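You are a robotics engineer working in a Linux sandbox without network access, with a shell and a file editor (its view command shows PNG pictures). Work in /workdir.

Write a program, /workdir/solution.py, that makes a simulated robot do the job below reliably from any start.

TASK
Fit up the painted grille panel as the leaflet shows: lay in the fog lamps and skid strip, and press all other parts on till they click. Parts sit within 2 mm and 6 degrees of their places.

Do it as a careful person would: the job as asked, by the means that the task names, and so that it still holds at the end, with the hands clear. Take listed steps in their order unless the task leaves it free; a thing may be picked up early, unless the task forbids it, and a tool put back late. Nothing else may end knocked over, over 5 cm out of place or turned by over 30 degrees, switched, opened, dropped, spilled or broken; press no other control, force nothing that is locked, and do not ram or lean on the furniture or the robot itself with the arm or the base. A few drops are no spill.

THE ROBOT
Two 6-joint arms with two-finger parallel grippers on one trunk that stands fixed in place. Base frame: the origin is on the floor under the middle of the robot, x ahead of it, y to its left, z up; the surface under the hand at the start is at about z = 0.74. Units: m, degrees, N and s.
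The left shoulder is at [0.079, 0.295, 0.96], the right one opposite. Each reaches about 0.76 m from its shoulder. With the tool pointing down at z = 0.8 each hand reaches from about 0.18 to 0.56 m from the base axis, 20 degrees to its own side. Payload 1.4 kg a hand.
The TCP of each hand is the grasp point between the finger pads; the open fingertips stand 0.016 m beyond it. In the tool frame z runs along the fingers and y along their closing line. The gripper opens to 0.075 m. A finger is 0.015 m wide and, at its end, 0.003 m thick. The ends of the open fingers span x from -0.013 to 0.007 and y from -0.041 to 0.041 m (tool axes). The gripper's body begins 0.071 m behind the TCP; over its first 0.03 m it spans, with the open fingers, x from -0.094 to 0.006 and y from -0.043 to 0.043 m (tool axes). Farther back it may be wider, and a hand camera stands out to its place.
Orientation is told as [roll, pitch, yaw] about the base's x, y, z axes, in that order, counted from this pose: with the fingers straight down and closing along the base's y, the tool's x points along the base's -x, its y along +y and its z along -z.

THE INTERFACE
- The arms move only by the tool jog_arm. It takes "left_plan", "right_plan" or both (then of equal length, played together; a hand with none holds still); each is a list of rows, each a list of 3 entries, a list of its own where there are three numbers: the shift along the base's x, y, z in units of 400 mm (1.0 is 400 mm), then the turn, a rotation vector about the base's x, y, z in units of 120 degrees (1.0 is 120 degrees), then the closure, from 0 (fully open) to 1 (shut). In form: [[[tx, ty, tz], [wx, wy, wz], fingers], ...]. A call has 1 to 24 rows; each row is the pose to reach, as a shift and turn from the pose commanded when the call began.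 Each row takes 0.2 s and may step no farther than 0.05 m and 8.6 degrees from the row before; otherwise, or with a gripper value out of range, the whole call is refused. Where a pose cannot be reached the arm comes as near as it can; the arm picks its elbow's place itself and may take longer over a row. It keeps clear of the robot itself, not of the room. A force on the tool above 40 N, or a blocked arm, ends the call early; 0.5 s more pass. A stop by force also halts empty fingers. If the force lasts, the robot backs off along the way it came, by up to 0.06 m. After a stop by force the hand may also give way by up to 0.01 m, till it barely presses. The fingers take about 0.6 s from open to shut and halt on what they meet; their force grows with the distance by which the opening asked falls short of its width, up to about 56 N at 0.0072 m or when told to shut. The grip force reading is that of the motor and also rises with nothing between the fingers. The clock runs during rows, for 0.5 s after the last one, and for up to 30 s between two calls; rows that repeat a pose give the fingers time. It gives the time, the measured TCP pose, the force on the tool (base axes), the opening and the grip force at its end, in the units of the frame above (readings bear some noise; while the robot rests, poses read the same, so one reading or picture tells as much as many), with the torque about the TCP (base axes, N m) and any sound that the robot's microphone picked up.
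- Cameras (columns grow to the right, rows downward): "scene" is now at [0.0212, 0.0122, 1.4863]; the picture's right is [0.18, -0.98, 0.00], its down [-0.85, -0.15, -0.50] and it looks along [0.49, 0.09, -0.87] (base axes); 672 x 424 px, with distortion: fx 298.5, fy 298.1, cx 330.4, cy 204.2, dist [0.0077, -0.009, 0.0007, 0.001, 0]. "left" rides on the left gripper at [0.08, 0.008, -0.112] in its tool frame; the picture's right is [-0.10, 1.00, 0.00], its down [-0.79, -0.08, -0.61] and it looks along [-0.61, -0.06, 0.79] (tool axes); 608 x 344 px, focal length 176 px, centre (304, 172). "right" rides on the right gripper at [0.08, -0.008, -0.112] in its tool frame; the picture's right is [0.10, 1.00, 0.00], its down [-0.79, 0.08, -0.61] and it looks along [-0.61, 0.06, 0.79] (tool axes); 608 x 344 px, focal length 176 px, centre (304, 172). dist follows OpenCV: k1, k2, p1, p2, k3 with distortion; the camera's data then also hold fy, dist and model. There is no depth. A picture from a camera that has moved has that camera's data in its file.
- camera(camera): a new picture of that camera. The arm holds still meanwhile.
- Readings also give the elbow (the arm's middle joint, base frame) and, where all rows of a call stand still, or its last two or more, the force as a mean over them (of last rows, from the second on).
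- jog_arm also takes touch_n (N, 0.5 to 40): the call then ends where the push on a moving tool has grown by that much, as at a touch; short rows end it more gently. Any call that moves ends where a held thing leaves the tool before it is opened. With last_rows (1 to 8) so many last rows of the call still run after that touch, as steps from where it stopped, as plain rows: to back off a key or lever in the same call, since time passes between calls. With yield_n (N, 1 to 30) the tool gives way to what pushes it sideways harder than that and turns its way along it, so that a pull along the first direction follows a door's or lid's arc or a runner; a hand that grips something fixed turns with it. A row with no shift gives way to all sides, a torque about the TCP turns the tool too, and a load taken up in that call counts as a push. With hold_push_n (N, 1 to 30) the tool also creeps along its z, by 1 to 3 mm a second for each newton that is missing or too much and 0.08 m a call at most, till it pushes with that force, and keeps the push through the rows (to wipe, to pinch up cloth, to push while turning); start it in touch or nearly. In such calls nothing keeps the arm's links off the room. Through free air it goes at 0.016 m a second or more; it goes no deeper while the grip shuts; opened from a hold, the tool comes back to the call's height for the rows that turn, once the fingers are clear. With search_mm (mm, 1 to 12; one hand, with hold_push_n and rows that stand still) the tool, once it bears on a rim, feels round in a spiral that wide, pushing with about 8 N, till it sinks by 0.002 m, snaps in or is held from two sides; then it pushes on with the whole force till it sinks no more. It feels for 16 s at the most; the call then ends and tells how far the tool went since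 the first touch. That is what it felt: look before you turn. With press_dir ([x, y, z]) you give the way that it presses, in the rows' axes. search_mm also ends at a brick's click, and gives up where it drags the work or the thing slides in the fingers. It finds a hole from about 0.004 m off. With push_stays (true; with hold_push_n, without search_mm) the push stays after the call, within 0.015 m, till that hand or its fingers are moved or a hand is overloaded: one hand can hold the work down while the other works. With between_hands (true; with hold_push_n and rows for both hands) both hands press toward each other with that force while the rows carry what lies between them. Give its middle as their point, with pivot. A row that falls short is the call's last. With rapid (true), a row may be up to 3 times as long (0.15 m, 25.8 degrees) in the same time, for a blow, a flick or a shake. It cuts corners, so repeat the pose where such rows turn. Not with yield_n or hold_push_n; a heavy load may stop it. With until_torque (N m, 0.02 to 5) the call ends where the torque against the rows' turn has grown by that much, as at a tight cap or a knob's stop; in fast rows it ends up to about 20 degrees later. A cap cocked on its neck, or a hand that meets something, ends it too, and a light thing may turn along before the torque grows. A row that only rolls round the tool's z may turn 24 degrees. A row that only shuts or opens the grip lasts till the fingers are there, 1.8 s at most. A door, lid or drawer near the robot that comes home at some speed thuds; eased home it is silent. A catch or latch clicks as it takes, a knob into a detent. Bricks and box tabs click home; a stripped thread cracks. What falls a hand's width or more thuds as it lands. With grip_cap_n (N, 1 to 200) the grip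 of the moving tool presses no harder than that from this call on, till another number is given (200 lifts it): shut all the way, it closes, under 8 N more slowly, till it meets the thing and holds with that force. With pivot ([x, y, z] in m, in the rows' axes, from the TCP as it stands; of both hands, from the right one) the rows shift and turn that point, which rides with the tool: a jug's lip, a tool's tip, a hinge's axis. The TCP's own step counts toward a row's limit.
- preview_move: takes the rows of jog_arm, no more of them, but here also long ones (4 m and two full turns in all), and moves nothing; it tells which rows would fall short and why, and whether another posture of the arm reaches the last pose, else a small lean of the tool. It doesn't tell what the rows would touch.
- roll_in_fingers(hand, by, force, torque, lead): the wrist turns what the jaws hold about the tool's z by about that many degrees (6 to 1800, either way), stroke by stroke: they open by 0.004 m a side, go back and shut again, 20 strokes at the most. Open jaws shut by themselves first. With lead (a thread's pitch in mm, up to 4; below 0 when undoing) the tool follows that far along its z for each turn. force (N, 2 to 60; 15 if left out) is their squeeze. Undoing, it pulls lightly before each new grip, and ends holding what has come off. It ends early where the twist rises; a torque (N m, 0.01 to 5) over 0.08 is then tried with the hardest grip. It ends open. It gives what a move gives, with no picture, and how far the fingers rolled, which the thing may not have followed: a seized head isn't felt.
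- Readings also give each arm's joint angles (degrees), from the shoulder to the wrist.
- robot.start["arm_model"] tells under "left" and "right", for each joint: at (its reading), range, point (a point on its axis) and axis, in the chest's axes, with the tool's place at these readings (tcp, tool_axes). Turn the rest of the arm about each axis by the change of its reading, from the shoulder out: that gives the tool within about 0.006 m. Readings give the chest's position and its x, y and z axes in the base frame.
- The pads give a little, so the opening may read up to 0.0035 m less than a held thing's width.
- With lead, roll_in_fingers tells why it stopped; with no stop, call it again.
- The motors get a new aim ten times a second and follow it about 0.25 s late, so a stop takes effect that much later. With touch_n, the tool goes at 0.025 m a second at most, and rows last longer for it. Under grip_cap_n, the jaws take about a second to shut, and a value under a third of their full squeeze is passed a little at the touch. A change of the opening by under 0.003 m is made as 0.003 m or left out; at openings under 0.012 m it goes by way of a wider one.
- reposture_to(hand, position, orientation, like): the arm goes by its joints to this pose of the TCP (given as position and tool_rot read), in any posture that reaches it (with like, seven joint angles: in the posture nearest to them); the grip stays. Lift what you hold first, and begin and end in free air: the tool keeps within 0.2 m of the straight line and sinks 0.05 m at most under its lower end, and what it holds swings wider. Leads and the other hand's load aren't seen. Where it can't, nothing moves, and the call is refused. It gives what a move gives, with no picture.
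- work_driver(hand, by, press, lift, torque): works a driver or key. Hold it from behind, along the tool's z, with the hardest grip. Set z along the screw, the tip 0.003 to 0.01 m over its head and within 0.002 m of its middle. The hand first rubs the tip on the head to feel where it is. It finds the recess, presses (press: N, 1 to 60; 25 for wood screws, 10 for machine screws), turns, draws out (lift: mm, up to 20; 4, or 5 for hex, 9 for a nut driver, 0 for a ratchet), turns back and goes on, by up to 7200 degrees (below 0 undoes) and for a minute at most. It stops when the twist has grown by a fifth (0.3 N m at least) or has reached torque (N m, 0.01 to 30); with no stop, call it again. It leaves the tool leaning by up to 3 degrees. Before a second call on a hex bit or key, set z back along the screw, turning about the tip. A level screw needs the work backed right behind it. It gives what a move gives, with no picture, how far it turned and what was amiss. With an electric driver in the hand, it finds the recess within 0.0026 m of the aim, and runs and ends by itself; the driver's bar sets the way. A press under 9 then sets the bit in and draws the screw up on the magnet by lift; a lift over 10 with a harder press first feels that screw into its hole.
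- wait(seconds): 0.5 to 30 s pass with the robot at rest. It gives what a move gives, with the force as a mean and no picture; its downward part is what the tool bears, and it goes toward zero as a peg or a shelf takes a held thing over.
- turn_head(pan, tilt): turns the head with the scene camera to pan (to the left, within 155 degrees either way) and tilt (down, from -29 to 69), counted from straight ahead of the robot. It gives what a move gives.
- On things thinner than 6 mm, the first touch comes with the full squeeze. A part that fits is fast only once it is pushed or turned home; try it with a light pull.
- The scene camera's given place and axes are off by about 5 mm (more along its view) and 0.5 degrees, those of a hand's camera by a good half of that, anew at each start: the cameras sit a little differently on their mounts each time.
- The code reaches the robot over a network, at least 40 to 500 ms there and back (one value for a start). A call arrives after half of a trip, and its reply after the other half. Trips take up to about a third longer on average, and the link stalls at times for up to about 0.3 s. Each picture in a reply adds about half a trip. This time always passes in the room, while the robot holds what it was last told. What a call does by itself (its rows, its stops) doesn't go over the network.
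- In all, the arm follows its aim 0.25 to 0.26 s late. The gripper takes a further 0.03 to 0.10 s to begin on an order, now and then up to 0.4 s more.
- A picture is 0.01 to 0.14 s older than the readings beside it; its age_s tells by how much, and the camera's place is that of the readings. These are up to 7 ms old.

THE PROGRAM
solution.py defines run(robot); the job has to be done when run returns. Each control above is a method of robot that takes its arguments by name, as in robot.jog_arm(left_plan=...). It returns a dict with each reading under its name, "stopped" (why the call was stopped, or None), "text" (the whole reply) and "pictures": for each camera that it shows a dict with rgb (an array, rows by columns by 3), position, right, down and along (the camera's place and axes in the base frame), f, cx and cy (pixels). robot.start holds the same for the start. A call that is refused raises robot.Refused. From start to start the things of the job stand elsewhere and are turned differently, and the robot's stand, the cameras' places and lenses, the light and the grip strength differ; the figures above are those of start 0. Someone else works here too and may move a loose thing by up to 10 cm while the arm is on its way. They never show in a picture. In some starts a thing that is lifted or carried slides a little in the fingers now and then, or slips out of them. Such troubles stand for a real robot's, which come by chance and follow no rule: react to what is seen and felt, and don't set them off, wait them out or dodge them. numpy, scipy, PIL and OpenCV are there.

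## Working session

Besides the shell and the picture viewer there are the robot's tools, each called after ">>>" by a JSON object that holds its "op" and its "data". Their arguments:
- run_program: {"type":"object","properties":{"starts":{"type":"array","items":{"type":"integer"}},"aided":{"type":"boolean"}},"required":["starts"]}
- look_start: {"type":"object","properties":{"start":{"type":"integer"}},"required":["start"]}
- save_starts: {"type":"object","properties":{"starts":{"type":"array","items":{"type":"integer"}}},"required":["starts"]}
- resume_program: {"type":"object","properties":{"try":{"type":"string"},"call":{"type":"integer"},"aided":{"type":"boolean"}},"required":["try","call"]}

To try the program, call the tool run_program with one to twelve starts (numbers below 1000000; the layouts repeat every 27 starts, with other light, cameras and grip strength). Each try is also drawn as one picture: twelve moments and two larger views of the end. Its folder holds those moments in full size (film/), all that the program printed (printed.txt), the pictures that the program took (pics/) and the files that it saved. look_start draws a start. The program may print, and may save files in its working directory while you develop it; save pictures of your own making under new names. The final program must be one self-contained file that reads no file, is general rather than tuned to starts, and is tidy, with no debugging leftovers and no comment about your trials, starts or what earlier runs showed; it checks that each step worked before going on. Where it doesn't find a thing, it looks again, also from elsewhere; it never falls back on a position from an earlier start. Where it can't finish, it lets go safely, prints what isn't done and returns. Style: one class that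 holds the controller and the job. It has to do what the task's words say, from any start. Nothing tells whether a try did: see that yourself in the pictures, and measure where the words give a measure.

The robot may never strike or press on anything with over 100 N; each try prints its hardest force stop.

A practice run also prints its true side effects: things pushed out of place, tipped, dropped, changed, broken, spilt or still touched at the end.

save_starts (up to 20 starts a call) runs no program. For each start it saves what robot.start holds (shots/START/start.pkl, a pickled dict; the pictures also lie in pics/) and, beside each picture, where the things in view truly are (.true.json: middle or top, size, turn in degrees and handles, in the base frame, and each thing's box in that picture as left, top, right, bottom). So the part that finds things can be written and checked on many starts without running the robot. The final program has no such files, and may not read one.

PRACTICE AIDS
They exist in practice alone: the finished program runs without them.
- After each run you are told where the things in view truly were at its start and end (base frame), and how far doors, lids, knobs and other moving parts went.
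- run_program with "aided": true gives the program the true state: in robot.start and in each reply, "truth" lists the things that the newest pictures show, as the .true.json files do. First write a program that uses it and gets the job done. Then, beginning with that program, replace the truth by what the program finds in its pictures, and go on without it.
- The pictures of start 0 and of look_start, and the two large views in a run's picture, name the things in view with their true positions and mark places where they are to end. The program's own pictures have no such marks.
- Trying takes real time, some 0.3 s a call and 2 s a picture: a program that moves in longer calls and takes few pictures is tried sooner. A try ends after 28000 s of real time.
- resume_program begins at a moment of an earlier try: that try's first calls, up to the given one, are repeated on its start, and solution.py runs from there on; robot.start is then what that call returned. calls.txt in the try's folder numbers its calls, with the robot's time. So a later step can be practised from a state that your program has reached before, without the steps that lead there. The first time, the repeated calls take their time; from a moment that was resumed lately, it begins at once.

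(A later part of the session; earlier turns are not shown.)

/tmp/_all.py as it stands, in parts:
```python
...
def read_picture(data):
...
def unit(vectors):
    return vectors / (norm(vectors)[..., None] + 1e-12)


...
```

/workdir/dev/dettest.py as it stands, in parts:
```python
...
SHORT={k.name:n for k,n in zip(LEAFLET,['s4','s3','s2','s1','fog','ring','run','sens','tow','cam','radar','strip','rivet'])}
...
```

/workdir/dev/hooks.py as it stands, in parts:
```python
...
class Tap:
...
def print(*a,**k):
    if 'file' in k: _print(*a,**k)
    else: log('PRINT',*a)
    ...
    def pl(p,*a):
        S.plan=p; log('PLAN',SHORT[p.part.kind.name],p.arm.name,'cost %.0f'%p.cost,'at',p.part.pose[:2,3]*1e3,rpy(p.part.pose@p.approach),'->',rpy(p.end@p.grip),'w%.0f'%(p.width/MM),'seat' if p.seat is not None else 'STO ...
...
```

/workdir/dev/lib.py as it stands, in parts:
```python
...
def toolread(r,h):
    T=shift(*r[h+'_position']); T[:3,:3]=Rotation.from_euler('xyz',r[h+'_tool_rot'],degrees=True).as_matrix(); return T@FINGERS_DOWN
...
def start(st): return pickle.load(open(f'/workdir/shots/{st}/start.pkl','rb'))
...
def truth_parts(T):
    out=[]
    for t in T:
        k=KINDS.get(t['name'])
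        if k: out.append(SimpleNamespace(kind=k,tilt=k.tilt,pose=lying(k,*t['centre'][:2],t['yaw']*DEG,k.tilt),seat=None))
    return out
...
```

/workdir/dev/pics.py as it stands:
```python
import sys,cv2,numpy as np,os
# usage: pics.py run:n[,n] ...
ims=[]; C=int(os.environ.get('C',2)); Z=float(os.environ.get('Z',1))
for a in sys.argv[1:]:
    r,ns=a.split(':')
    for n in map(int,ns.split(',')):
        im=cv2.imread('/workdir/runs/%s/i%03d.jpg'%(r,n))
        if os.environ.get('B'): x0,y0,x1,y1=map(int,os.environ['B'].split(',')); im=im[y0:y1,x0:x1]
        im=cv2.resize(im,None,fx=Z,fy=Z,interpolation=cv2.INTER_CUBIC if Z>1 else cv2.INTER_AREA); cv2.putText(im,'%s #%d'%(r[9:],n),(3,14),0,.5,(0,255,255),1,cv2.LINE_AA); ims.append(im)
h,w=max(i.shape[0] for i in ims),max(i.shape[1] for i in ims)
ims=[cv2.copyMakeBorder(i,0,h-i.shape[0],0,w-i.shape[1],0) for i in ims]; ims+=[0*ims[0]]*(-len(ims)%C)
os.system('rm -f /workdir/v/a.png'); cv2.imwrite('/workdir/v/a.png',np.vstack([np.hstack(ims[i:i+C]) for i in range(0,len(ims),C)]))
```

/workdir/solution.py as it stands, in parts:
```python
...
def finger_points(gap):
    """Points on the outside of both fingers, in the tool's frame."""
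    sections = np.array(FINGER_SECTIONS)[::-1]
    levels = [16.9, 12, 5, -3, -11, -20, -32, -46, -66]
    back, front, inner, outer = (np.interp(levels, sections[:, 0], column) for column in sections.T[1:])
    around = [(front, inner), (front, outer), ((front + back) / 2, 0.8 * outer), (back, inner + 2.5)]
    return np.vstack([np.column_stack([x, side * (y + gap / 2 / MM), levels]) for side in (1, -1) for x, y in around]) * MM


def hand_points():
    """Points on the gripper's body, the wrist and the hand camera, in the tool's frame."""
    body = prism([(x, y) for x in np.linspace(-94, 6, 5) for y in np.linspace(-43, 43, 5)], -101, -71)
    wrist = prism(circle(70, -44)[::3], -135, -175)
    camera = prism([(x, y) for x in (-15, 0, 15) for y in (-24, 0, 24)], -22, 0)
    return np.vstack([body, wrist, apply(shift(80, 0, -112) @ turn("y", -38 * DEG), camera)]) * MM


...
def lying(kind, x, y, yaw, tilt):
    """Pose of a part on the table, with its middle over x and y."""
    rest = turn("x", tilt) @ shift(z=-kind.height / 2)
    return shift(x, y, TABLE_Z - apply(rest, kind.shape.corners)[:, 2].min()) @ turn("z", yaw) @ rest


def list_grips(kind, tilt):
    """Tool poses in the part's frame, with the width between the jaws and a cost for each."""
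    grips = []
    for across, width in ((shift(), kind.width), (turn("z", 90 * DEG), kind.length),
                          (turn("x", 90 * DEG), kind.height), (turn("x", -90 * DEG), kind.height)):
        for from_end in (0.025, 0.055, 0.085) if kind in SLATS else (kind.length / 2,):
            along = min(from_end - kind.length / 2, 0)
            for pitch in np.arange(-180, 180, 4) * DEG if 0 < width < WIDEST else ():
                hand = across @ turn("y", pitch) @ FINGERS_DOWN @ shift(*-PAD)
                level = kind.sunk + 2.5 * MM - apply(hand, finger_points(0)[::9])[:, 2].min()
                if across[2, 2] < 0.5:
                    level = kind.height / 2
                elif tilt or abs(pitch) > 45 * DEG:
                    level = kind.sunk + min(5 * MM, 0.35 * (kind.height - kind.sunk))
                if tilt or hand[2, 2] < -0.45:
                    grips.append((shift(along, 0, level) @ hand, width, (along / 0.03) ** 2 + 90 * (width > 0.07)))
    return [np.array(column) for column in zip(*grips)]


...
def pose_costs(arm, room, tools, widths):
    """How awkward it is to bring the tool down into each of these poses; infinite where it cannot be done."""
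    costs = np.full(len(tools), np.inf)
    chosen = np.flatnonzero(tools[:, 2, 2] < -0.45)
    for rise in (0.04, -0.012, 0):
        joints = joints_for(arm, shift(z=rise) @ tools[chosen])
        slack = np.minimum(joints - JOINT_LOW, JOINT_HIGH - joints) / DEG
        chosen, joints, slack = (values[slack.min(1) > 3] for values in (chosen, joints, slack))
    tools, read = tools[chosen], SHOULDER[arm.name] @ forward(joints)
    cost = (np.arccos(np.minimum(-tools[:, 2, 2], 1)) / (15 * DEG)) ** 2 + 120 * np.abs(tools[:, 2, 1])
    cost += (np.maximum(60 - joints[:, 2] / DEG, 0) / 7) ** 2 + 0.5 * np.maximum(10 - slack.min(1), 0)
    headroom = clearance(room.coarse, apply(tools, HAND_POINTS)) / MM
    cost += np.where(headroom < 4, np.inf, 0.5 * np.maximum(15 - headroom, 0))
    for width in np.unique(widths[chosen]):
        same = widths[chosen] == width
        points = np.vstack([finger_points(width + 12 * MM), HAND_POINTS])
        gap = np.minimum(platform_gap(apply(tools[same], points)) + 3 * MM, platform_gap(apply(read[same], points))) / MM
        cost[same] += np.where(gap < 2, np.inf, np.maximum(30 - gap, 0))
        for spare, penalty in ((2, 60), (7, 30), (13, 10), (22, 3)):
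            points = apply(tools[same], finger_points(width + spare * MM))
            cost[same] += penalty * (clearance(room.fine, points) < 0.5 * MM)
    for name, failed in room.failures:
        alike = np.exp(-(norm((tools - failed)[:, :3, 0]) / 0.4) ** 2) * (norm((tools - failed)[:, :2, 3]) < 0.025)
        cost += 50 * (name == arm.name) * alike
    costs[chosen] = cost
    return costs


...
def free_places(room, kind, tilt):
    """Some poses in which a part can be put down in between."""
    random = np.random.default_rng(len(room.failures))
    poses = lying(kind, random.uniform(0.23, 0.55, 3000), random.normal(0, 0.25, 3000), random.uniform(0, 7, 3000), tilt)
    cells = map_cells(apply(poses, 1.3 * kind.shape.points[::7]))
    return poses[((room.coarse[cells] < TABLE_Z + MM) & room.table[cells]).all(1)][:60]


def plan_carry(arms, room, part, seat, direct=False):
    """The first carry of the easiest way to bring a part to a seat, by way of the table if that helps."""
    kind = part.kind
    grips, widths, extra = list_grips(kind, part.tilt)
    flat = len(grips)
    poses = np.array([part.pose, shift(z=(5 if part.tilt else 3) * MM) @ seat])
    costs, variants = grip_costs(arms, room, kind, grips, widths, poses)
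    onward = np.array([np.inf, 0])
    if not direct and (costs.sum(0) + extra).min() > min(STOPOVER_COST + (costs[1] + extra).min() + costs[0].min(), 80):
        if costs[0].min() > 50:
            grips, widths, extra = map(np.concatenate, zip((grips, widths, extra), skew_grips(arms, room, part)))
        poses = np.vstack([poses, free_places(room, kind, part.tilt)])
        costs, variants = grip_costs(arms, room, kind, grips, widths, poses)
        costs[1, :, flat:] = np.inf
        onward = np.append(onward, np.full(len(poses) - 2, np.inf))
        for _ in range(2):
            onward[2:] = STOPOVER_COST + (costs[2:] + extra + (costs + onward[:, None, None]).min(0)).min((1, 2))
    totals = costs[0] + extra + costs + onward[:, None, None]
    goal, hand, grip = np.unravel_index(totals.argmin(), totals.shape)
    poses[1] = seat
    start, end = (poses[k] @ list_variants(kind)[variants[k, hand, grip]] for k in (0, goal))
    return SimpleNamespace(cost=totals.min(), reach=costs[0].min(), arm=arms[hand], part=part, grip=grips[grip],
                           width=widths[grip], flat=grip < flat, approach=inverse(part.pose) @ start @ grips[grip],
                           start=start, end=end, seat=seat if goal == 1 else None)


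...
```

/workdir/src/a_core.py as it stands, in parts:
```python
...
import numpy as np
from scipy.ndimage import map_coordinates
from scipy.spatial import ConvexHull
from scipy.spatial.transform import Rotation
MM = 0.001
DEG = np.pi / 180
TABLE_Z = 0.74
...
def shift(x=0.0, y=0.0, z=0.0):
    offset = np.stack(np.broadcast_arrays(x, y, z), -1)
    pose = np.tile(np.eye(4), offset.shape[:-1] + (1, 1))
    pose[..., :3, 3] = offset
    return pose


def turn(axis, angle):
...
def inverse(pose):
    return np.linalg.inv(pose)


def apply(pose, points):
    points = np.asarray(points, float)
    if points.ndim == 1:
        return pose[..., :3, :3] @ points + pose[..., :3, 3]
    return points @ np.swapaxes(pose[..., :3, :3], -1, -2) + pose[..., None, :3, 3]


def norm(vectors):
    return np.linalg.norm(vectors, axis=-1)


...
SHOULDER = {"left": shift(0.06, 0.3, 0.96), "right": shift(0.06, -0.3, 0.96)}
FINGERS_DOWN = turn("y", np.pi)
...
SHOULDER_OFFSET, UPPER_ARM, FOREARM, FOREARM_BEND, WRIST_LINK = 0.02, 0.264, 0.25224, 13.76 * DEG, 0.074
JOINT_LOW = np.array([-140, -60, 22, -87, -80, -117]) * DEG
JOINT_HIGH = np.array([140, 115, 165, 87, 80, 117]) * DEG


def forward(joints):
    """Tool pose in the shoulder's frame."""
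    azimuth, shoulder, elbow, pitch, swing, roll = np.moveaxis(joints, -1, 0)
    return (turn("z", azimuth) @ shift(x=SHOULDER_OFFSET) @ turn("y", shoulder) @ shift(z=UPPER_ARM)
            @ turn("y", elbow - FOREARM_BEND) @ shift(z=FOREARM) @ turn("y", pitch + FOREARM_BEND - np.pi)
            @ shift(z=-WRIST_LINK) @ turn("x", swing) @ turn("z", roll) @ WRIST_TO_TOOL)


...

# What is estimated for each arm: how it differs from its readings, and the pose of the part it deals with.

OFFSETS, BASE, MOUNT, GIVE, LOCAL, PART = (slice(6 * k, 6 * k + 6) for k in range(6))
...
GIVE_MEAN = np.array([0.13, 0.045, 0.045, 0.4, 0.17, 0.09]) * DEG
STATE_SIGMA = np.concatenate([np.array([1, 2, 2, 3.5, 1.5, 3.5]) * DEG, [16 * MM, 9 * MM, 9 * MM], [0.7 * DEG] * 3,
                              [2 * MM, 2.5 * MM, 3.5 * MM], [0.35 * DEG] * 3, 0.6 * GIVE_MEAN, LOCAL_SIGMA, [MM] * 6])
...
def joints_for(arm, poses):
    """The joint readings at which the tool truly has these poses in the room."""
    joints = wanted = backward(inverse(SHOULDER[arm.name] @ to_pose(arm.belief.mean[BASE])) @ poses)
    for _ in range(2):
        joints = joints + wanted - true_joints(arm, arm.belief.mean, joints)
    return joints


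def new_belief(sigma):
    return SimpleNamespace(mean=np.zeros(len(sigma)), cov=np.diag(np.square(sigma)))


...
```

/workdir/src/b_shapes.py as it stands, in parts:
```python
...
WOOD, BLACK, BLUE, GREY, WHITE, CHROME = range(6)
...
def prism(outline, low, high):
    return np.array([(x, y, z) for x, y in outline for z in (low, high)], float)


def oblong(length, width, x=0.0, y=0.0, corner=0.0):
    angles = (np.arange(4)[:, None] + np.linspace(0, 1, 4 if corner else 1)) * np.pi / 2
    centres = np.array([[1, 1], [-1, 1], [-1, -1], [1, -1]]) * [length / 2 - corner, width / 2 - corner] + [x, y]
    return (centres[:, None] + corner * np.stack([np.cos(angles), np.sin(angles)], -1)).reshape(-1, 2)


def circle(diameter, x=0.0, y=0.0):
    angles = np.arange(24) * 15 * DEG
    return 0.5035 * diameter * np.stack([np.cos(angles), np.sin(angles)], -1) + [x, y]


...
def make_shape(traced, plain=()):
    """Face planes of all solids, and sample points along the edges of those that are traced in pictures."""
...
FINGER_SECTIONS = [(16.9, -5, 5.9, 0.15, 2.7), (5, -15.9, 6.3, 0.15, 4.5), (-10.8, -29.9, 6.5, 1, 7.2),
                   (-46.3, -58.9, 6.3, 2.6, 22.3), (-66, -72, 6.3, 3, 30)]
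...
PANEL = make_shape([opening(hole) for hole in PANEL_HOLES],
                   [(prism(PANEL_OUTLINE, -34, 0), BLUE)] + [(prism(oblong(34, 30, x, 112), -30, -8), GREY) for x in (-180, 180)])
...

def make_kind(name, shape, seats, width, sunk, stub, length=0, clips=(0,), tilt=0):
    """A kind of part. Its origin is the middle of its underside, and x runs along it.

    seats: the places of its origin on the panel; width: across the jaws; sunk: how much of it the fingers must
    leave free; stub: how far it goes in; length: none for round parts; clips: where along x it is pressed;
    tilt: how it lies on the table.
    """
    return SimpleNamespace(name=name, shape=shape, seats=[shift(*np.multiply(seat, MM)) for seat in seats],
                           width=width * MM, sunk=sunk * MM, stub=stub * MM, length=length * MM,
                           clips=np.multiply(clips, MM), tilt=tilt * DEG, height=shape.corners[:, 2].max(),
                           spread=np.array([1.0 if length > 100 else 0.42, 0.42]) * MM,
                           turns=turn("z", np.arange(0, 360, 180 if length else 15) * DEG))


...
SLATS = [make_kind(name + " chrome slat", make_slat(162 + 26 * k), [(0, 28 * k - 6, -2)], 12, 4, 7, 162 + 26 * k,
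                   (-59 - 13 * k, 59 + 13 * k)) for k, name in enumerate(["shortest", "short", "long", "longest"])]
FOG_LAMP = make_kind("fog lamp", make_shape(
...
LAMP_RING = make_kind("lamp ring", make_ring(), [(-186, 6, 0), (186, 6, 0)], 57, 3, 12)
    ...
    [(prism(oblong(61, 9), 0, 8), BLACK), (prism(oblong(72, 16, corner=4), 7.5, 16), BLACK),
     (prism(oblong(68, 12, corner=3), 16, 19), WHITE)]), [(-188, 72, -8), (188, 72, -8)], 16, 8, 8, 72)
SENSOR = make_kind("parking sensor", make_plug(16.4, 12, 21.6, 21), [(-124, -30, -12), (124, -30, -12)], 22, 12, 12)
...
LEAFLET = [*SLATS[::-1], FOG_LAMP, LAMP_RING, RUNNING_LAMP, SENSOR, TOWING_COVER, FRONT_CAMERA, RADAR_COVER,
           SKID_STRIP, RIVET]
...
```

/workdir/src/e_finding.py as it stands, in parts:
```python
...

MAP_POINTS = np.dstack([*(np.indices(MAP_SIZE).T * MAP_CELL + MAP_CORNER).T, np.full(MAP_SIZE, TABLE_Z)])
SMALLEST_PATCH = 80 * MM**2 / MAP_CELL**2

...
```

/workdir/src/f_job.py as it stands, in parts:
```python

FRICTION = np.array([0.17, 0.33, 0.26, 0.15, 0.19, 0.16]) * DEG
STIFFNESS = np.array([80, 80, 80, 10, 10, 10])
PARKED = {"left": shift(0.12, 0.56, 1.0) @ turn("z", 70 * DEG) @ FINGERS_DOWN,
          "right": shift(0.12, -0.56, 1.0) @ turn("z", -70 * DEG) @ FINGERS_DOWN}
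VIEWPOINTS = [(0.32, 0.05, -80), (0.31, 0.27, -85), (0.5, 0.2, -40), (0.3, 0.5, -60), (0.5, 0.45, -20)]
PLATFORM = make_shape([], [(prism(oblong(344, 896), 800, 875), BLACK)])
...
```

```bash
cd /workdir && cp -r src /tmp/src_014 && mkdir -p old && cp -r src old/src_014 && python3 - <<'E'
import re
p='src/a_core.py'; s=open(p).read()
s=s.replace("from scipy.ndimage import map_coordinates\n","from scipy.optimize import linear_sum_assignment\n")
s=s.replace("[-140, -60, 22, -87, -80, -117]","[-140, -60, 27, -86, -80, -117]").replace("[140, 115, 165, 87, 80, 117]","[140, 115, 165, 86, 80, 117]")
s=s.replace('''# What is estimated for each arm''','''def yielding(joints):
    """How far each joint gives for a newton that pushes the fingertips up."""
    heights = apply(forward(joints[..., None, :] + 1e-5 * np.eye(7, 6)), [0, 0, 0.015])[..., 2]
    return (heights[..., :6] - heights[..., 6:]) / 1e-5 / STIFFNESS


# What is estimated for each arm''')
s=s.replace('''

def forward(joints):''','''FRICTION = np.array([0.17, 0.33, 0.26, 0.15, 0.19, 0.16]) * DEG
STIFFNESS = np.array([80, 80, 80, 10, 10, 10])


def forward(joints):''',1)
open(p,'w').write(s)
p='src/b_shapes.py'; s=open(p).read()
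s=s.replace("clips=(0,), tilt=0):","clips=(0,), tilt=0, lean=0):")
s=s.replace("    tilt: how it lies on the table.\n","    tilt: how it lies on the table; lean: how far it may lean about x as it goes in.\n")
s=s.replace("tilt=tilt * DEG, height=shape.corners[:, 2].max(),","tilt=tilt * DEG, height=shape.corners[:, 2].max(),\n                           leans=turn(\"x\", np.arange(-lean, lean + 1, 4) * DEG),")
s=s.replace("(-59 - 13 * k, 59 + 13 * k)) for k, name in enumerate([\"shortest\", \"short\", \"long\", \"longest\"])]","np.linspace(-0.8, 0.8, 5) * (59 + 13 * k), lean=28)\n         for k, name in enumerate([\"shortest\", \"short\", \"long\", \"longest\"])]")
s=s.replace("(188, 72, -8)], 16, 8, 8, 72)","(188, 72, -8)], 16, 8, 8, 72, lean=8)")
open(p,'w').write(s)
E
grep -n "FRICTION" -B3 -A3 src/a_core.py | head -20
cat > src/d_plan.py <<'E'


# Planning. The room is a map of heights; a plan is one carry, with one hand and one grip.

MAP_CELL, MAP_CORNER, MAP_SIZE = 1.5 * MM, np.array([0.0, -0.9]), (700, 1200)
MAP_POINTS = np.dstack([*(np.indices(MAP_SIZE).T * MAP_CELL + MAP_CORNER).T, np.full(MAP_SIZE, TABLE_Z)])
PLATFORM = make_shape([], [(prism(oblong(344, 896), 800, 875), BLACK)])
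PLATFORM_LOW, PLATFORM_HIGH = np.array([-1, -0.44, 0.8]), np.array([0.166, 0.44, 0.875])
FINGER_LENGTH = FINGER_SECTIONS[0][0] * MM
PAD = np.array([0.5, 0, 13]) * MM
PADS_DOWN = FINGERS_DOWN @ shift(*-PAD)
WIDEST = 0.075
STOPOVER_COST = 25


def finger_points(gap):
    """Points on the outside of both fingers, in the tool's frame."""
    sections = np.array(FINGER_SECTIONS)[::-1]
    levels = [16.9, 12, 5, -3, -11, -20, -32, -46, -66]
    back, front, inner, outer = (np.interp(levels, sections[:, 0], column) for column in sections.T[1:])
    around = [(front, inner), (front, outer), ((front + back) / 2, 0.8 * outer), (back, inner + 2.5)]
    half = min(gap, WIDEST) / 2 / MM
    return np.vstack([np.column_stack([x, side * (y + half), levels]) for side in (1, -1) for x, y in around]) * MM


def fingertips(gap):
    return finger_points(gap)[::9]


def hand_points():
    """Points on the gripper's body, the wrist and the hand camera, in the tool's frame."""
    body = prism([(x, y) for x in np.linspace(-94, 6, 5) for y in np.linspace(-43, 43, 5)], -101, -71)
    wrist = prism(circle(70, -44)[::3], -135, -175)
    camera = prism([(x, y) for x in (-13, 0, 13) for y in (-16, 0, 16)], -22, 0)
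    return np.vstack([body, wrist, apply(shift(80, 0, -112) @ turn("y", -38 * DEG), camera)]) * MM


HAND_POINTS = hand_points()


def platform_gap(points):
    return np.maximum(points - PLATFORM_HIGH, PLATFORM_LOW - points).max(-1).min(-1)


def map_cells(points):
    cells = np.clip((points[..., :2] - MAP_CORNER) / MAP_CELL + 0.5, 0, np.subtract(MAP_SIZE, 1)).astype(np.int32)
    return cells[..., 0], cells[..., 1]


def make_room(bodies, ground, table, failures):
    """Heights with these bodies on the ground, as they are and with a margin, and the hand poses that have failed."""
    heights = ground.copy()
    solids = [apply(pose, solid) for shape, pose in bodies for solid in shape.solids]
    for solid in sorted(solids, key=lambda corners: corners[:, 2].max()):
        cv2.fillConvexPoly(heights, cv2.convexHull(np.column_stack(map_cells(solid)[::-1])), solid[:, 2].max())
    return SimpleNamespace(fine=heights, coarse=cv2.dilate(heights, np.ones((17, 17), np.uint8)), table=table,
                           failures=failures, random=np.random.default_rng(len(failures)))


def clearance(heights, points):
    return (points[..., 2] - heights[map_cells(points)]).min(-1)


def lowest(pose, points):
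    return apply(pose, points)[..., 2].min(-1)


def lying(kind, x, y, yaw, tilt):
    """Pose of a part on the table, with its middle over x and y."""
    rest = turn("x", tilt) @ shift(z=-kind.height / 2)
    return shift(x, y, TABLE_Z - lowest(rest, kind.shape.corners)) @ turn("z", yaw) @ rest


def pose_costs(arm, room, tools, widths):
    """How awkward it is to bring the tool down into each of these poses; infinite where it cannot be done."""
    costs, widths = np.full(len(tools), np.inf), np.broadcast_to(widths, len(tools))
    chosen = np.flatnonzero(tools[:, 2, 2] < -0.45)
    for rise in (0.04, -0.012, 0):
        joints = joints_for(arm, shift(z=rise) @ tools[chosen])
        slack = np.minimum(joints - JOINT_LOW, JOINT_HIGH - joints) / DEG
        chosen, joints, slack = (values[slack.min(1) > 3] for values in (chosen, joints, slack))
    tools, read = tools[chosen], SHOULDER[arm.name] @ forward(joints)
    lean = np.arccos(np.minimum(-tools[:, 2, 2], 1)) / DEG
    cost = (lean / 15) ** 2 + np.maximum(lean - 38, 0) + 120 * np.abs(tools[:, 2, 1])
    cost += (np.maximum(60 - joints[:, 2] / DEG, 0) / 7) ** 2 + 0.5 * np.maximum(10 - slack.min(1), 0)
    headroom = clearance(room.coarse, apply(tools, HAND_POINTS)) / MM
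    cost += np.where(headroom < 4, np.inf, np.maximum(15 - headroom, 0))
    for width in np.unique(widths[chosen]):
        same = widths[chosen] == width
        points = np.vstack([finger_points(width + 12 * MM), HAND_POINTS])
        gap = np.minimum(platform_gap(apply(tools[same], points)) + 3 * MM, platform_gap(apply(read[same], points))) / MM
        cost[same] += np.where(gap < 2, np.inf, 1.5 * np.maximum(30 - gap, 0))
        for spare, penalty in ((2, 60), (7, 30), (13, 10), (22, 3)):
            points = apply(tools[same], finger_points(width + spare * MM))
            cost[same] += penalty * (clearance(np.where(room.fine > TABLE_Z + MM, room.fine, 0), points) < 0.5 * MM)
        cost[same] += np.where(lowest(tools[same], fingertips(width)) < TABLE_Z + 0.5 * MM, np.inf, 0)
    for name, failed in room.failures:
        alike = np.exp(-(norm((tools - failed)[:, :3, 0]) / 0.4) ** 2) * (norm((tools - failed)[:, :2, 3]) < 0.025)
        cost += 30 * (name == arm.name) * alike
    costs[chosen] = cost
    return costs


def best_pose(arms, costs, tools):
    """The hand and the pose of least cost, from a row of costs for each arm."""
    hand, index = np.unravel_index(np.argmin(costs), np.shape(costs))
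    if np.isinf(costs[hand][index]):
        raise RuntimeError("neither hand can get there")
    return arms[hand], tools[index]


def plan_view(arms, room, spots, weights):
    """The hand and its pose whose camera shows the most of some spots on the table, from near and steeply above."""
    count, uniform = 1500, room.random.uniform
    tools = turn("z", uniform(-3, 3, count)) @ turn("y", uniform(-0.6, 0.3, count)) @ turn("x", uniform(-0.8, 0.8, count) ** 3)
    tools = tools @ FINGERS_DOWN
    rays = unit(np.column_stack([uniform(-0.7, 0.7, count), uniform(-0.8, -0.3, count), np.ones(count)]))
    ahead = (tools @ arms[0].mount @ shift(*rays.T * uniform(0.15, 0.3, count)))[:, :3, 3]
    tools = shift(*(room.random.choice(spots, count, p=weights / weights.sum()) - ahead).T) @ tools
    tools = tools[clearance(room.coarse, apply(tools, finger_points(WIDEST))) > 0.02]
    costs = np.array([pose_costs(arm, room, tools, WIDEST) + 30 * arm.parked for arm in arms])
    for hand, index in np.argwhere(np.isfinite(costs)):
        camera = tools[index] @ arms[hand].mount
        across, down, depth = apply(inverse(camera), spots).T
        lines = camera[:3, 3] - spots
        between = spots[:, None] + lines[:, None] * np.linspace(0.15, 0.9, 12)[:, None] ** 2
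        shown = (np.abs(across) < 1.4 * depth) & (down > -0.9 * depth) & (down < -0.2 * depth)
        shown &= (clearance(room.fine, between) > 0) & (platform_gap(between) > 0.01)
        worth = np.clip(3 * unit(lines)[:, 2] - 1.7, 0, 1) * np.sqrt(0.17 / np.maximum(depth, 0.17))
        costs[hand, index] -= 300 * np.average(shown * worth, weights=weights)
    return best_pose(arms, costs, tools)


def plan_press(arms, room, part, opening):
    """The hand and its pose whose fingertips bear best on a part in its seat."""
    kind = part.kind
    hands = (turn("z", np.arange(0, 360, 15) * DEG)[:, None] @ turn("y", np.arange(-36, 13, 4) * DEG)).reshape(-1, 4, 4)
    hands = hands @ FINGERS_DOWN
    hands = hands @ shift(np.clip(hands[:, 2, 0] / 0.1, -1, 1) * 5 * MM, 0, -FINGER_LENGTH)
    tools = (part.pose @ shift(kind.clips, 0, kind.height)[:, None] @ hands).reshape(-1, 4, 4)
    costs = []
    for arm in arms:
        softness = np.square(yielding(joints_for(arm, tools))) @ STIFFNESS / MM
        costs.append(pose_costs(arm, room, shift(z=5 * MM) @ tools, opening) + 3 * arm.parked
                     + 8 * np.maximum(softness - 5, 0) + 60 * np.repeat(np.abs(kind.clips), len(hands)))
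    return best_pose(arms, costs, tools)


def flat_grips(kind, tilt):
    """Tool poses in the part's frame, with the width between the jaws and a cost for each."""
    grips = []
    for across, width, cost in ((shift(), kind.width, 0), (turn("z", 90 * DEG), kind.length, 25 * (kind.length > 0.06)),
                                (turn("x", 90 * DEG), kind.height, 15), (turn("x", -90 * DEG), kind.height, 15)):
        for from_end in (0.025, 0.055, 0.085) if kind in SLATS else (kind.length / 2,):
            along = min(from_end - kind.length / 2, 0)
            for pitch in np.arange(-180, 180, 4) * DEG if 0 < width < WIDEST else ():
                hand = across @ turn("y", pitch) @ PADS_DOWN
                level = kind.sunk + 2.5 * MM - lowest(hand, fingertips(0))
                if across[2, 2] < 0.5:
                    level = kind.height / 2
                elif tilt or abs(pitch) > 45 * DEG:
                    level = kind.sunk + min(5 * MM, 0.35 * (kind.height - kind.sunk))
                if tilt or hand[2, 2] < -0.45 and across[2, 2] > 0.5:
                    grips.append((shift(along, 0, level) @ hand, width, cost + (along / 0.03) ** 2))
    return [np.array(column) for column in zip(*grips)]


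def skew_grips(arms, room, part):
    """Grips that take a part by its edges. They only serve to fetch it from where no flat grip reaches."""
    kind, uniform, found = part.kind, room.random.uniform, []
    sides = np.arctan2(*part.pose[1::-1, 0]) + np.arange(0, 360, 90 if kind.length or part.tilt else 10) * DEG
    count = 40000 // len(sides)
    for side in turn("z", sides):
        corners = apply(inverse(side) @ part.pose, kind.shape.corners)
        near, far = (corners[sign * corners[:, 1] < (sign * corners[:, 1]).min() + 1.6 * MM] for sign in (1, -1))
        foot, top = max(near[:, 2].min(), far[:, 2].min()), min(near[:, 2].max(), far[:, 2].max())
        breadth = 7 * MM if kind is LAMP_RING else np.ptp(corners[:, 1])
        twist, slant = uniform(-0.2, 0.2, count) * (kind.length < 0.1), uniform(-0.8, 0.8, count)
        along = uniform(-0.3, 0.3, count) * kind.length * (kind in SLATS)
        hands = turn("z", twist) @ turn("x", slant) @ turn("y", uniform(-1.1, 0.6, count)) @ PADS_DOWN
        widths = (breadth / np.cos(slant)).round(3)
        highest = top - breadth / 2 * np.abs(np.tan(slant))
        level = np.maximum(np.minimum(highest - 2 * MM, (foot + top) / 2),
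                           TABLE_Z - lowest(hands, fingertips(0)) + (widths / 2 + 6 * MM) * np.abs(np.sin(slant)) + 0.5 * MM)
        tools = side @ shift(near[:, 0].mean() + along, corners[:, 1].min() + breadth / 2, level) @ hands
        extra = 40 + (twist / 0.07) ** 2 + (along / 0.03) ** 2 + 4 * np.maximum((level - highest) / MM + 2, 0) ** 2
        extra += np.where(widths > WIDEST - 8 * MM, np.inf, (slant * breadth / (8 * MM)) ** 4)
        found.append((tools, widths, extra))
    tools, widths, extra = map(np.concatenate, zip(*found))
    costs = extra + np.min([pose_costs(arm, room, tools, widths) for arm in arms], 0)
    return [column[np.argsort(costs)[:10]] for column in (inverse(part.pose) @ tools, widths, extra)]


def grip_costs(arms, room, grips, widths, poses, slant):
    """For each row of like poses of a part, each arm and each grip: the least cost, and the pose that has it.

    slant: how far the closing line of each grip may be from level, as a sine.
    """
    tools = poses[:, :, None] @ grips
    usable = np.abs(tools[..., 2, 1]) < slant
    costs = np.full((len(arms), *usable.shape), np.inf)
    costs[:, usable] = [pose_costs(arm, room, tools[usable], np.broadcast_to(widths, usable.shape)[usable]) for arm in arms]
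    costs = costs.swapaxes(0, 1)
    return costs.min(2), poses[np.arange(len(poses))[:, None, None], costs.argmin(2)]


def free_places(room, kind, tilt):
    """Some poses in which a part can be put down in between."""
    random = room.random
    poses = lying(kind, random.uniform(0.23, 0.62, 4000), random.normal(0, 0.28, 4000), random.uniform(0, 7, 4000), tilt)
    cells = map_cells(apply(poses, 1.3 * kind.shape.points[::7]))
    return poses[((room.coarse[cells] < TABLE_Z + MM) & room.table[cells]).all(1)][:80]


def plan_carry(arms, room, part, seat, direct=False):
    """The first carry of the easiest way to bring a part to a seat, by way of the table if that helps."""
    kind = part.kind
    leans = shift(z=-lowest(kind.leans, kind.shape.corners)) @ kind.leans
    lift = shift(z=(5 if part.tilt else 3) * MM)
    grips, widths, extra = flat_grips(kind, part.tilt)
    seating, seated = grip_costs(arms, room, grips, widths, lift @ seat @ (kind.turns[:, None] @ leans).reshape(1, -1, 4, 4), 1)
    costs, poses = grip_costs(arms, room, grips, widths, part.pose @ kind.turns[None], 0.05)
    totals, ends = costs + extra + seating, inverse(lift) @ seated
    if not direct and totals.min() > min(STOPOVER_COST + (seating + extra).min() + costs.min(), 80):
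        flat = len(grips)
        if (costs + extra).min() > 50:
            grips, widths, extra = map(np.concatenate, zip((grips, widths, extra), skew_grips(arms, room, part)))
        places = np.vstack([[part.pose], free_places(room, kind, part.tilt)])
        costs, poses = grip_costs(arms, room, grips, widths, places[:, None] @ kind.turns, 0.05 + (np.arange(len(grips)) >= flat))
        detour = STOPOVER_COST + 15 * (norm((places - seat)[:, :2, 3]) + norm((places - part.pose)[:, :2, 3]))
        # What it costs to end a carry at the seat (row 0) or at a place, with all that is still to do from there.
        onward, ends = np.full(costs.shape, np.inf), poses.copy()
        onward[:1, :, :flat], ends[:1, :, :flat] = seating, inverse(lift) @ seated
        for _ in range(2):
            onward[1:] = (costs + (detour + (costs + extra + onward.min(0)).min((1, 2)))[:, None, None])[1:]
        totals = costs[0] + extra + onward
    goal, hand, grip = np.unravel_index(totals.argmin(), totals.shape)
    return SimpleNamespace(cost=totals.min(), reach=costs[0].min(), arm=arms[hand], part=part, grip=grips[grip],
                           width=widths[grip], approach=inverse(part.pose) @ poses[0, hand, grip] @ grips[grip],
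                           end=ends[goal, hand, grip], seat=None if goal else seat)
E
python3 - <<'E'
p='/workdir/src/d_plan.py'; s=open(p).read()
s=s.replace("clearance(np.where(room.fine > TABLE_Z + MM, room.fine, 0), points)","clearance(room.fine, points)")
s=s.replace('''    """Heights with these bodies on the ground, as they are and with a margin, and the hand poses that have failed."""''','''    """The heights of some bodies (fine), the same with the table and a margin (coarse), and the poses that failed."""''')
s=s.replace('''    return SimpleNamespace(fine=heights, coarse=cv2.dilate(heights, np.ones((17, 17), np.uint8)), table=table,
                           failures=failures, random=np.random.default_rng(len(failures)))''','''    return SimpleNamespace(fine=heights, coarse=np.maximum(cv2.dilate(heights, np.ones((17, 17), np.uint8)), TABLE_Z),
                           table=table, failures=failures, random=np.random.default_rng(len(failures)))''')
open(p,'w').write(s)
p='/workdir/src/e_finding.py'; s=open(p).read()
s=s.replace("MAP_POINTS = np.dstack([*(np.indices(MAP_SIZE).T * MAP_CELL + MAP_CORNER).T, np.full(MAP_SIZE, TABLE_Z)])\n","")
open(p,'w').write(s)
E
cat > dev/plantest.py <<'E'
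exec(open('/workdir/dev/dettest.py').read())
LAY=pickle.load(open('/workdir/dev/layouts.pkl','rb'))
def arms():
    r=start(0)
    A=[SimpleNamespace(name=n,belief=new_belief(STATE_SIGMA),play=0.,parked=False,mount=inverse(toolread(r,n))@read_picture(r['pictures'][n]).pose) for n in SHOULDER]
    for a in A: a.belief.mean[GIVE]=GIVE_MEAN
    return A
def world(st): return LAY[st][0],truth_parts(LAY[st][1])
TAB=(MAP_POINTS[...,0]>.24)&(abs(MAP_POINTS[...,1])<.5)
def room_for(P,parts,q): return make_room([(PANEL,P)]+[(x.kind.shape,x.pose) for x in parts if x is not q],np.zeros(MAP_SIZE,np.float32),TAB,[])
def ang(T): return 'lean%.0f/sl%.0f'%(np.arccos(min(-T[2,2],1))/DEG,np.arcsin(T[2,1])/DEG)
if __name__=='__main__':
  A=arms(); TH=float(os.environ.get('TH',70))
  for st in map(int,sys.argv[1:]):
    P,parts=world(st)
    for kind in LEAFLET:
        for k,q in enumerate(sorted([x for x in parts if x.kind is kind],key=lambda x:-x.pose[1,3])):
            t=time.time(); seat=P@kind.seats[k]; pl=plan_carry(A,room_for(P,parts,q),q,seat)
            T=q.pose@pl.approach
            if pl.cost>TH or pl.width>.07: print(st,SHORT[kind.name],q.pose[:2,3],'cost %.0f'%pl.cost,pl.arm.name[0],'w%.0f'%(pl.width*1e3),ang(T),'el%.0f'%(joints_for(pl.arm,T)[2]/DEG),'->',ang(pl.end@pl.grip),'seat' if pl.seat is not None else pl.end[:2,3],'%.1fs'%(time.time()-t),flush=True)
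            q.pose=seat
E
mv src/f_job.py /tmp/f_job.py
(OMP_NUM_THREADS=1 TH=95 timeout 550 python3 dev/plantest.py 3 9 11 22 24 12 18 5 6 10 23 14 16 > /tmp/p1.txt 2>&1 &  OMP_NUM_THREADS=1 TH=95 timeout 550 python3 dev/plantest.py 0 1 2 4 7 8 13 15 17 19 20 21 25 26 > /tmp/p2.txt 2>&1; wait); cat /tmp/p1.txt /tmp/p2.txt
```

```text
71-SHOULDER_OFFSET, UPPER_ARM, FOREARM, FOREARM_BEND, WRIST_LINK = 0.02, 0.264, 0.25224, 13.76 * DEG, 0.074
72-JOINT_LOW = np.array([-140, -60, 27, -86, -80, -117]) * DEG
73-JOINT_HIGH = np.array([140, 115, 165, 86, 80, 117]) * DEG
74:FRICTION = np.array([0.17, 0.33, 0.26, 0.15, 0.19, 0.16]) * DEG
75-STIFFNESS = np.array([80, 80, 80, 10, 10, 10])
76-
77-
3 fog [0.71 0.08] cost 477 l w53 lean47/sl24 el36 -> lean47/sl24 [ 0.4  -0.16] 3.9s
3 run [0.65 0.29] cost 101 l w72 lean32/sl0 el57 -> lean32/sl0 [ 0.39 -0.03] 0.4s
3 sens [0.7 0. ] cost 583 l w27 lean41/sl-41 el31 -> lean41/sl-41 [0.4  0.06] 3.6s
9 ring [0.77 0.37] cost 175 l w7 lean54/sl1 el36 -> lean54/sl1 [0.55 0.42] 3.8s
9 run [0.42 0.49] cost 33 l w72 lean24/sl0 el112 -> lean32/sl-0 seat 0.0s
9 radar [ 0.76 -0.22] cost 4279 r w56 lean60/sl-36 el32 -> lean60/sl-36 [0.4  0.06] 0.6s
11 run [0.53 0.49] cost 38 l w72 lean28/sl0 el91 -> lean36/sl-0 seat 0.0s
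11 cam [ 0.69 -0.01] cost 222 r w26 lean54/sl1 el32 -> lean54/sl1 [ 0.36 -0.13] 0.9s
22 s3 [ 0.46 -0.07] cost 146 r w12 lean20/sl0 el90 -> lean25/sl16 seat 1.8s
22 ring [0.76 0.12] cost 273 l w8 lean50/sl31 el33 -> lean50/sl31 [ 0.42 -0.13] 2.7s
22 run [0.47 0.26] cost 36 l w72 lean28/sl0 el98 -> lean36/sl-0 seat 0.0s
12 s4 [0.19 0.28] cost 162 l w11 lean18/sl-13 el133 -> lean18/sl-13 [0.56 0.1 ] 1.7s
12 s3 [0.18 0.02] cost 198 r w12 lean20/sl20 el103 -> lean20/sl20 [0.26 0.05] 2.6s
18 s2 [0.18 0.01] cost 164 l w11 lean16/sl-12 el73 -> lean16/sl-12 [0.26 0.05] 2.6s
5 cam [ 0.54 -0.27] cost 95 r w27 lean8/sl0 el47 -> lean8/sl0 [ 0.39 -0.04] 0.5s
23 run [0.61 0.42] cost 29 l w72 lean24/sl0 el57 -> lean16/sl-0 seat 0.0s
23 cam [ 0.7  -0.16] cost 238 r w28 lean41/sl20 el35 -> lean41/sl20 [ 0.33 -0.2 ] 0.8s
16 run [0.65 0.43] cost 34 l w72 lean36/sl0 el59 -> lean28/sl-0 seat 0.3s
2 run [0.64 0.34] cost 31 l w72 lean28/sl0 el54 -> lean20/sl-0 seat 0.3s
4 run [0.66 0.24] cost 80 l w72 lean32/sl0 el39 -> lean32/sl0 [ 0.3  -0.03] 0.4s
17 cam [ 0.65 -0.15] cost 104 r w27 lean32/sl-0 el40 -> lean32/sl-0 [ 0.38 -0.2 ] 0.5s
20 strip [ 0.62 -0.19] cost 143 r w24 lean44/sl0 el40 -> lean44/sl0 seat 0.9s
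21 cam [ 0.64 -0.02] cost 150 r w27 lean37/sl0 el35 -> lean37/sl0 [ 0.35 -0.4 ] 1.1s
26 strip [ 0.58 -0.49] cost 106 r w24 lean10/sl-6 el43 -> lean10/sl-6 [ 0.47 -0.4 ] 1.1s
```

```bash
cd /workdir && cat > /tmp/t.py <<'E'
__name__='x'
exec(open('/workdir/dev/plantest.py').read())
A=arms(); R=np.random.default_rng(0)
for st,name,x,z,w in ((3,'fog',.713,.016,.05),(3,'sens',.697,.014,.025),(9,'radar',.76,.011,.03),(22,'ring',.759,.012,.01),(11,'cam',.695,.011,.027),(24,'sens',.744,.014,.025)):
  for filled in (0,1):
    P,parts=world(st); q=min([p for p in parts if SHORT[p.kind.name]==name],key=lambda p:abs(p.pose[0,3]-x))
    if filled:
        for kind in LEAFLET:
            if kind is q.kind: break
            for k,o in enumerate([p for p in parts if p.kind is kind]): o.pose=P@kind.seats[k]
    room=room_for(P,parts,q); n=100000; c=apply(q.pose,q.kind.shape.centre)
    tw,sl,pi=R.uniform(-3.2,3.2,n),R.uniform(-.8,.8,n),R.uniform(-1.1,.6,n)
    T=shift(c[0],c[1],TABLE_Z+z)@turn('z',tw)@turn('x',sl)@turn('y',pi)@PADS_DOWN
    C=np.array([pose_costs(a,room,T,w) for a in A]); ok=np.isfinite(C.min(0))
    i=np.flatnonzero(ok)[np.argsort(abs(sl[ok]))[:1]]
    print(st,name,'filled',filled,'yaw %.0f'%(np.arctan2(q.pose[1,0],q.pose[0,0])/DEG),'in panel',apply(inverse(P),c)[:2],'n',ok.sum(),'min slant',sl[i]/DEG,'pitch',pi[i]/DEG,'tw',tw[i]/DEG,C[:,i].ravel())
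E
OMP_NUM_THREADS=1 timeout 500 python3 /tmp/t.py
```

```text
3 fog filled 0 yaw 59 in panel [-0.05  0.18] n 0 min slant [] pitch [] tw [] []
3 fog filled 1 yaw 59 in panel [-0.05  0.18] n 0 min slant [] pitch [] tw [] []
3 sens filled 0 yaw -162 in panel [0.03 0.16] n 88 min slant [38.55] pitch [10.64] tw [-146.81] [214.84    inf]
3 sens filled 1 yaw -162 in panel [0.03 0.16] n 0 min slant [] pitch [] tw [] []
9 radar filled 0 yaw -7 in panel [0.23 0.19] n 8 min slant [-4.04] pitch [-53.35] tw [15.46] [  inf 59.75]
9 radar filled 1 yaw -7 in panel [0.23 0.19] n 10 min slant [-0.85] pitch [-52.81] tw [11.47] [  inf 54.12]
22 ring filled 0 yaw -134 in panel [-0.19  0.19] n 0 min slant [] pitch [] tw [] []
22 ring filled 1 yaw -134 in panel [-0.19  0.19] n 0 min slant [] pitch [] tw [] []
11 cam filled 0 yaw 133 in panel [0.18 0.18] n 5 min slant [-9.23] pitch [-53.73] tw [40.68] [  inf 71.04]
11 cam filled 1 yaw 133 in panel [0.18 0.18] n 20 min slant [0.12] pitch [-53.6] tw [36.53] [ inf 53.6]
24 sens filled 0 yaw -9 in panel [0.39 0.2 ] n 1344 min slant [-0.01] pitch [-52.5] tw [-10.27] [  inf 35.37]
24 sens filled 1 yaw -9 in panel [0.39 0.2 ] n 1352 min slant [0.01] pitch [-55.63] tw [-8.66] [  inf 44.02]
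```

```bash
cd /workdir && C=2 Z=1 python3 dev/pics.py 014_start3:1 014_start9:1 014_start22:1 014_start12:1
```

```text
(no output)
```

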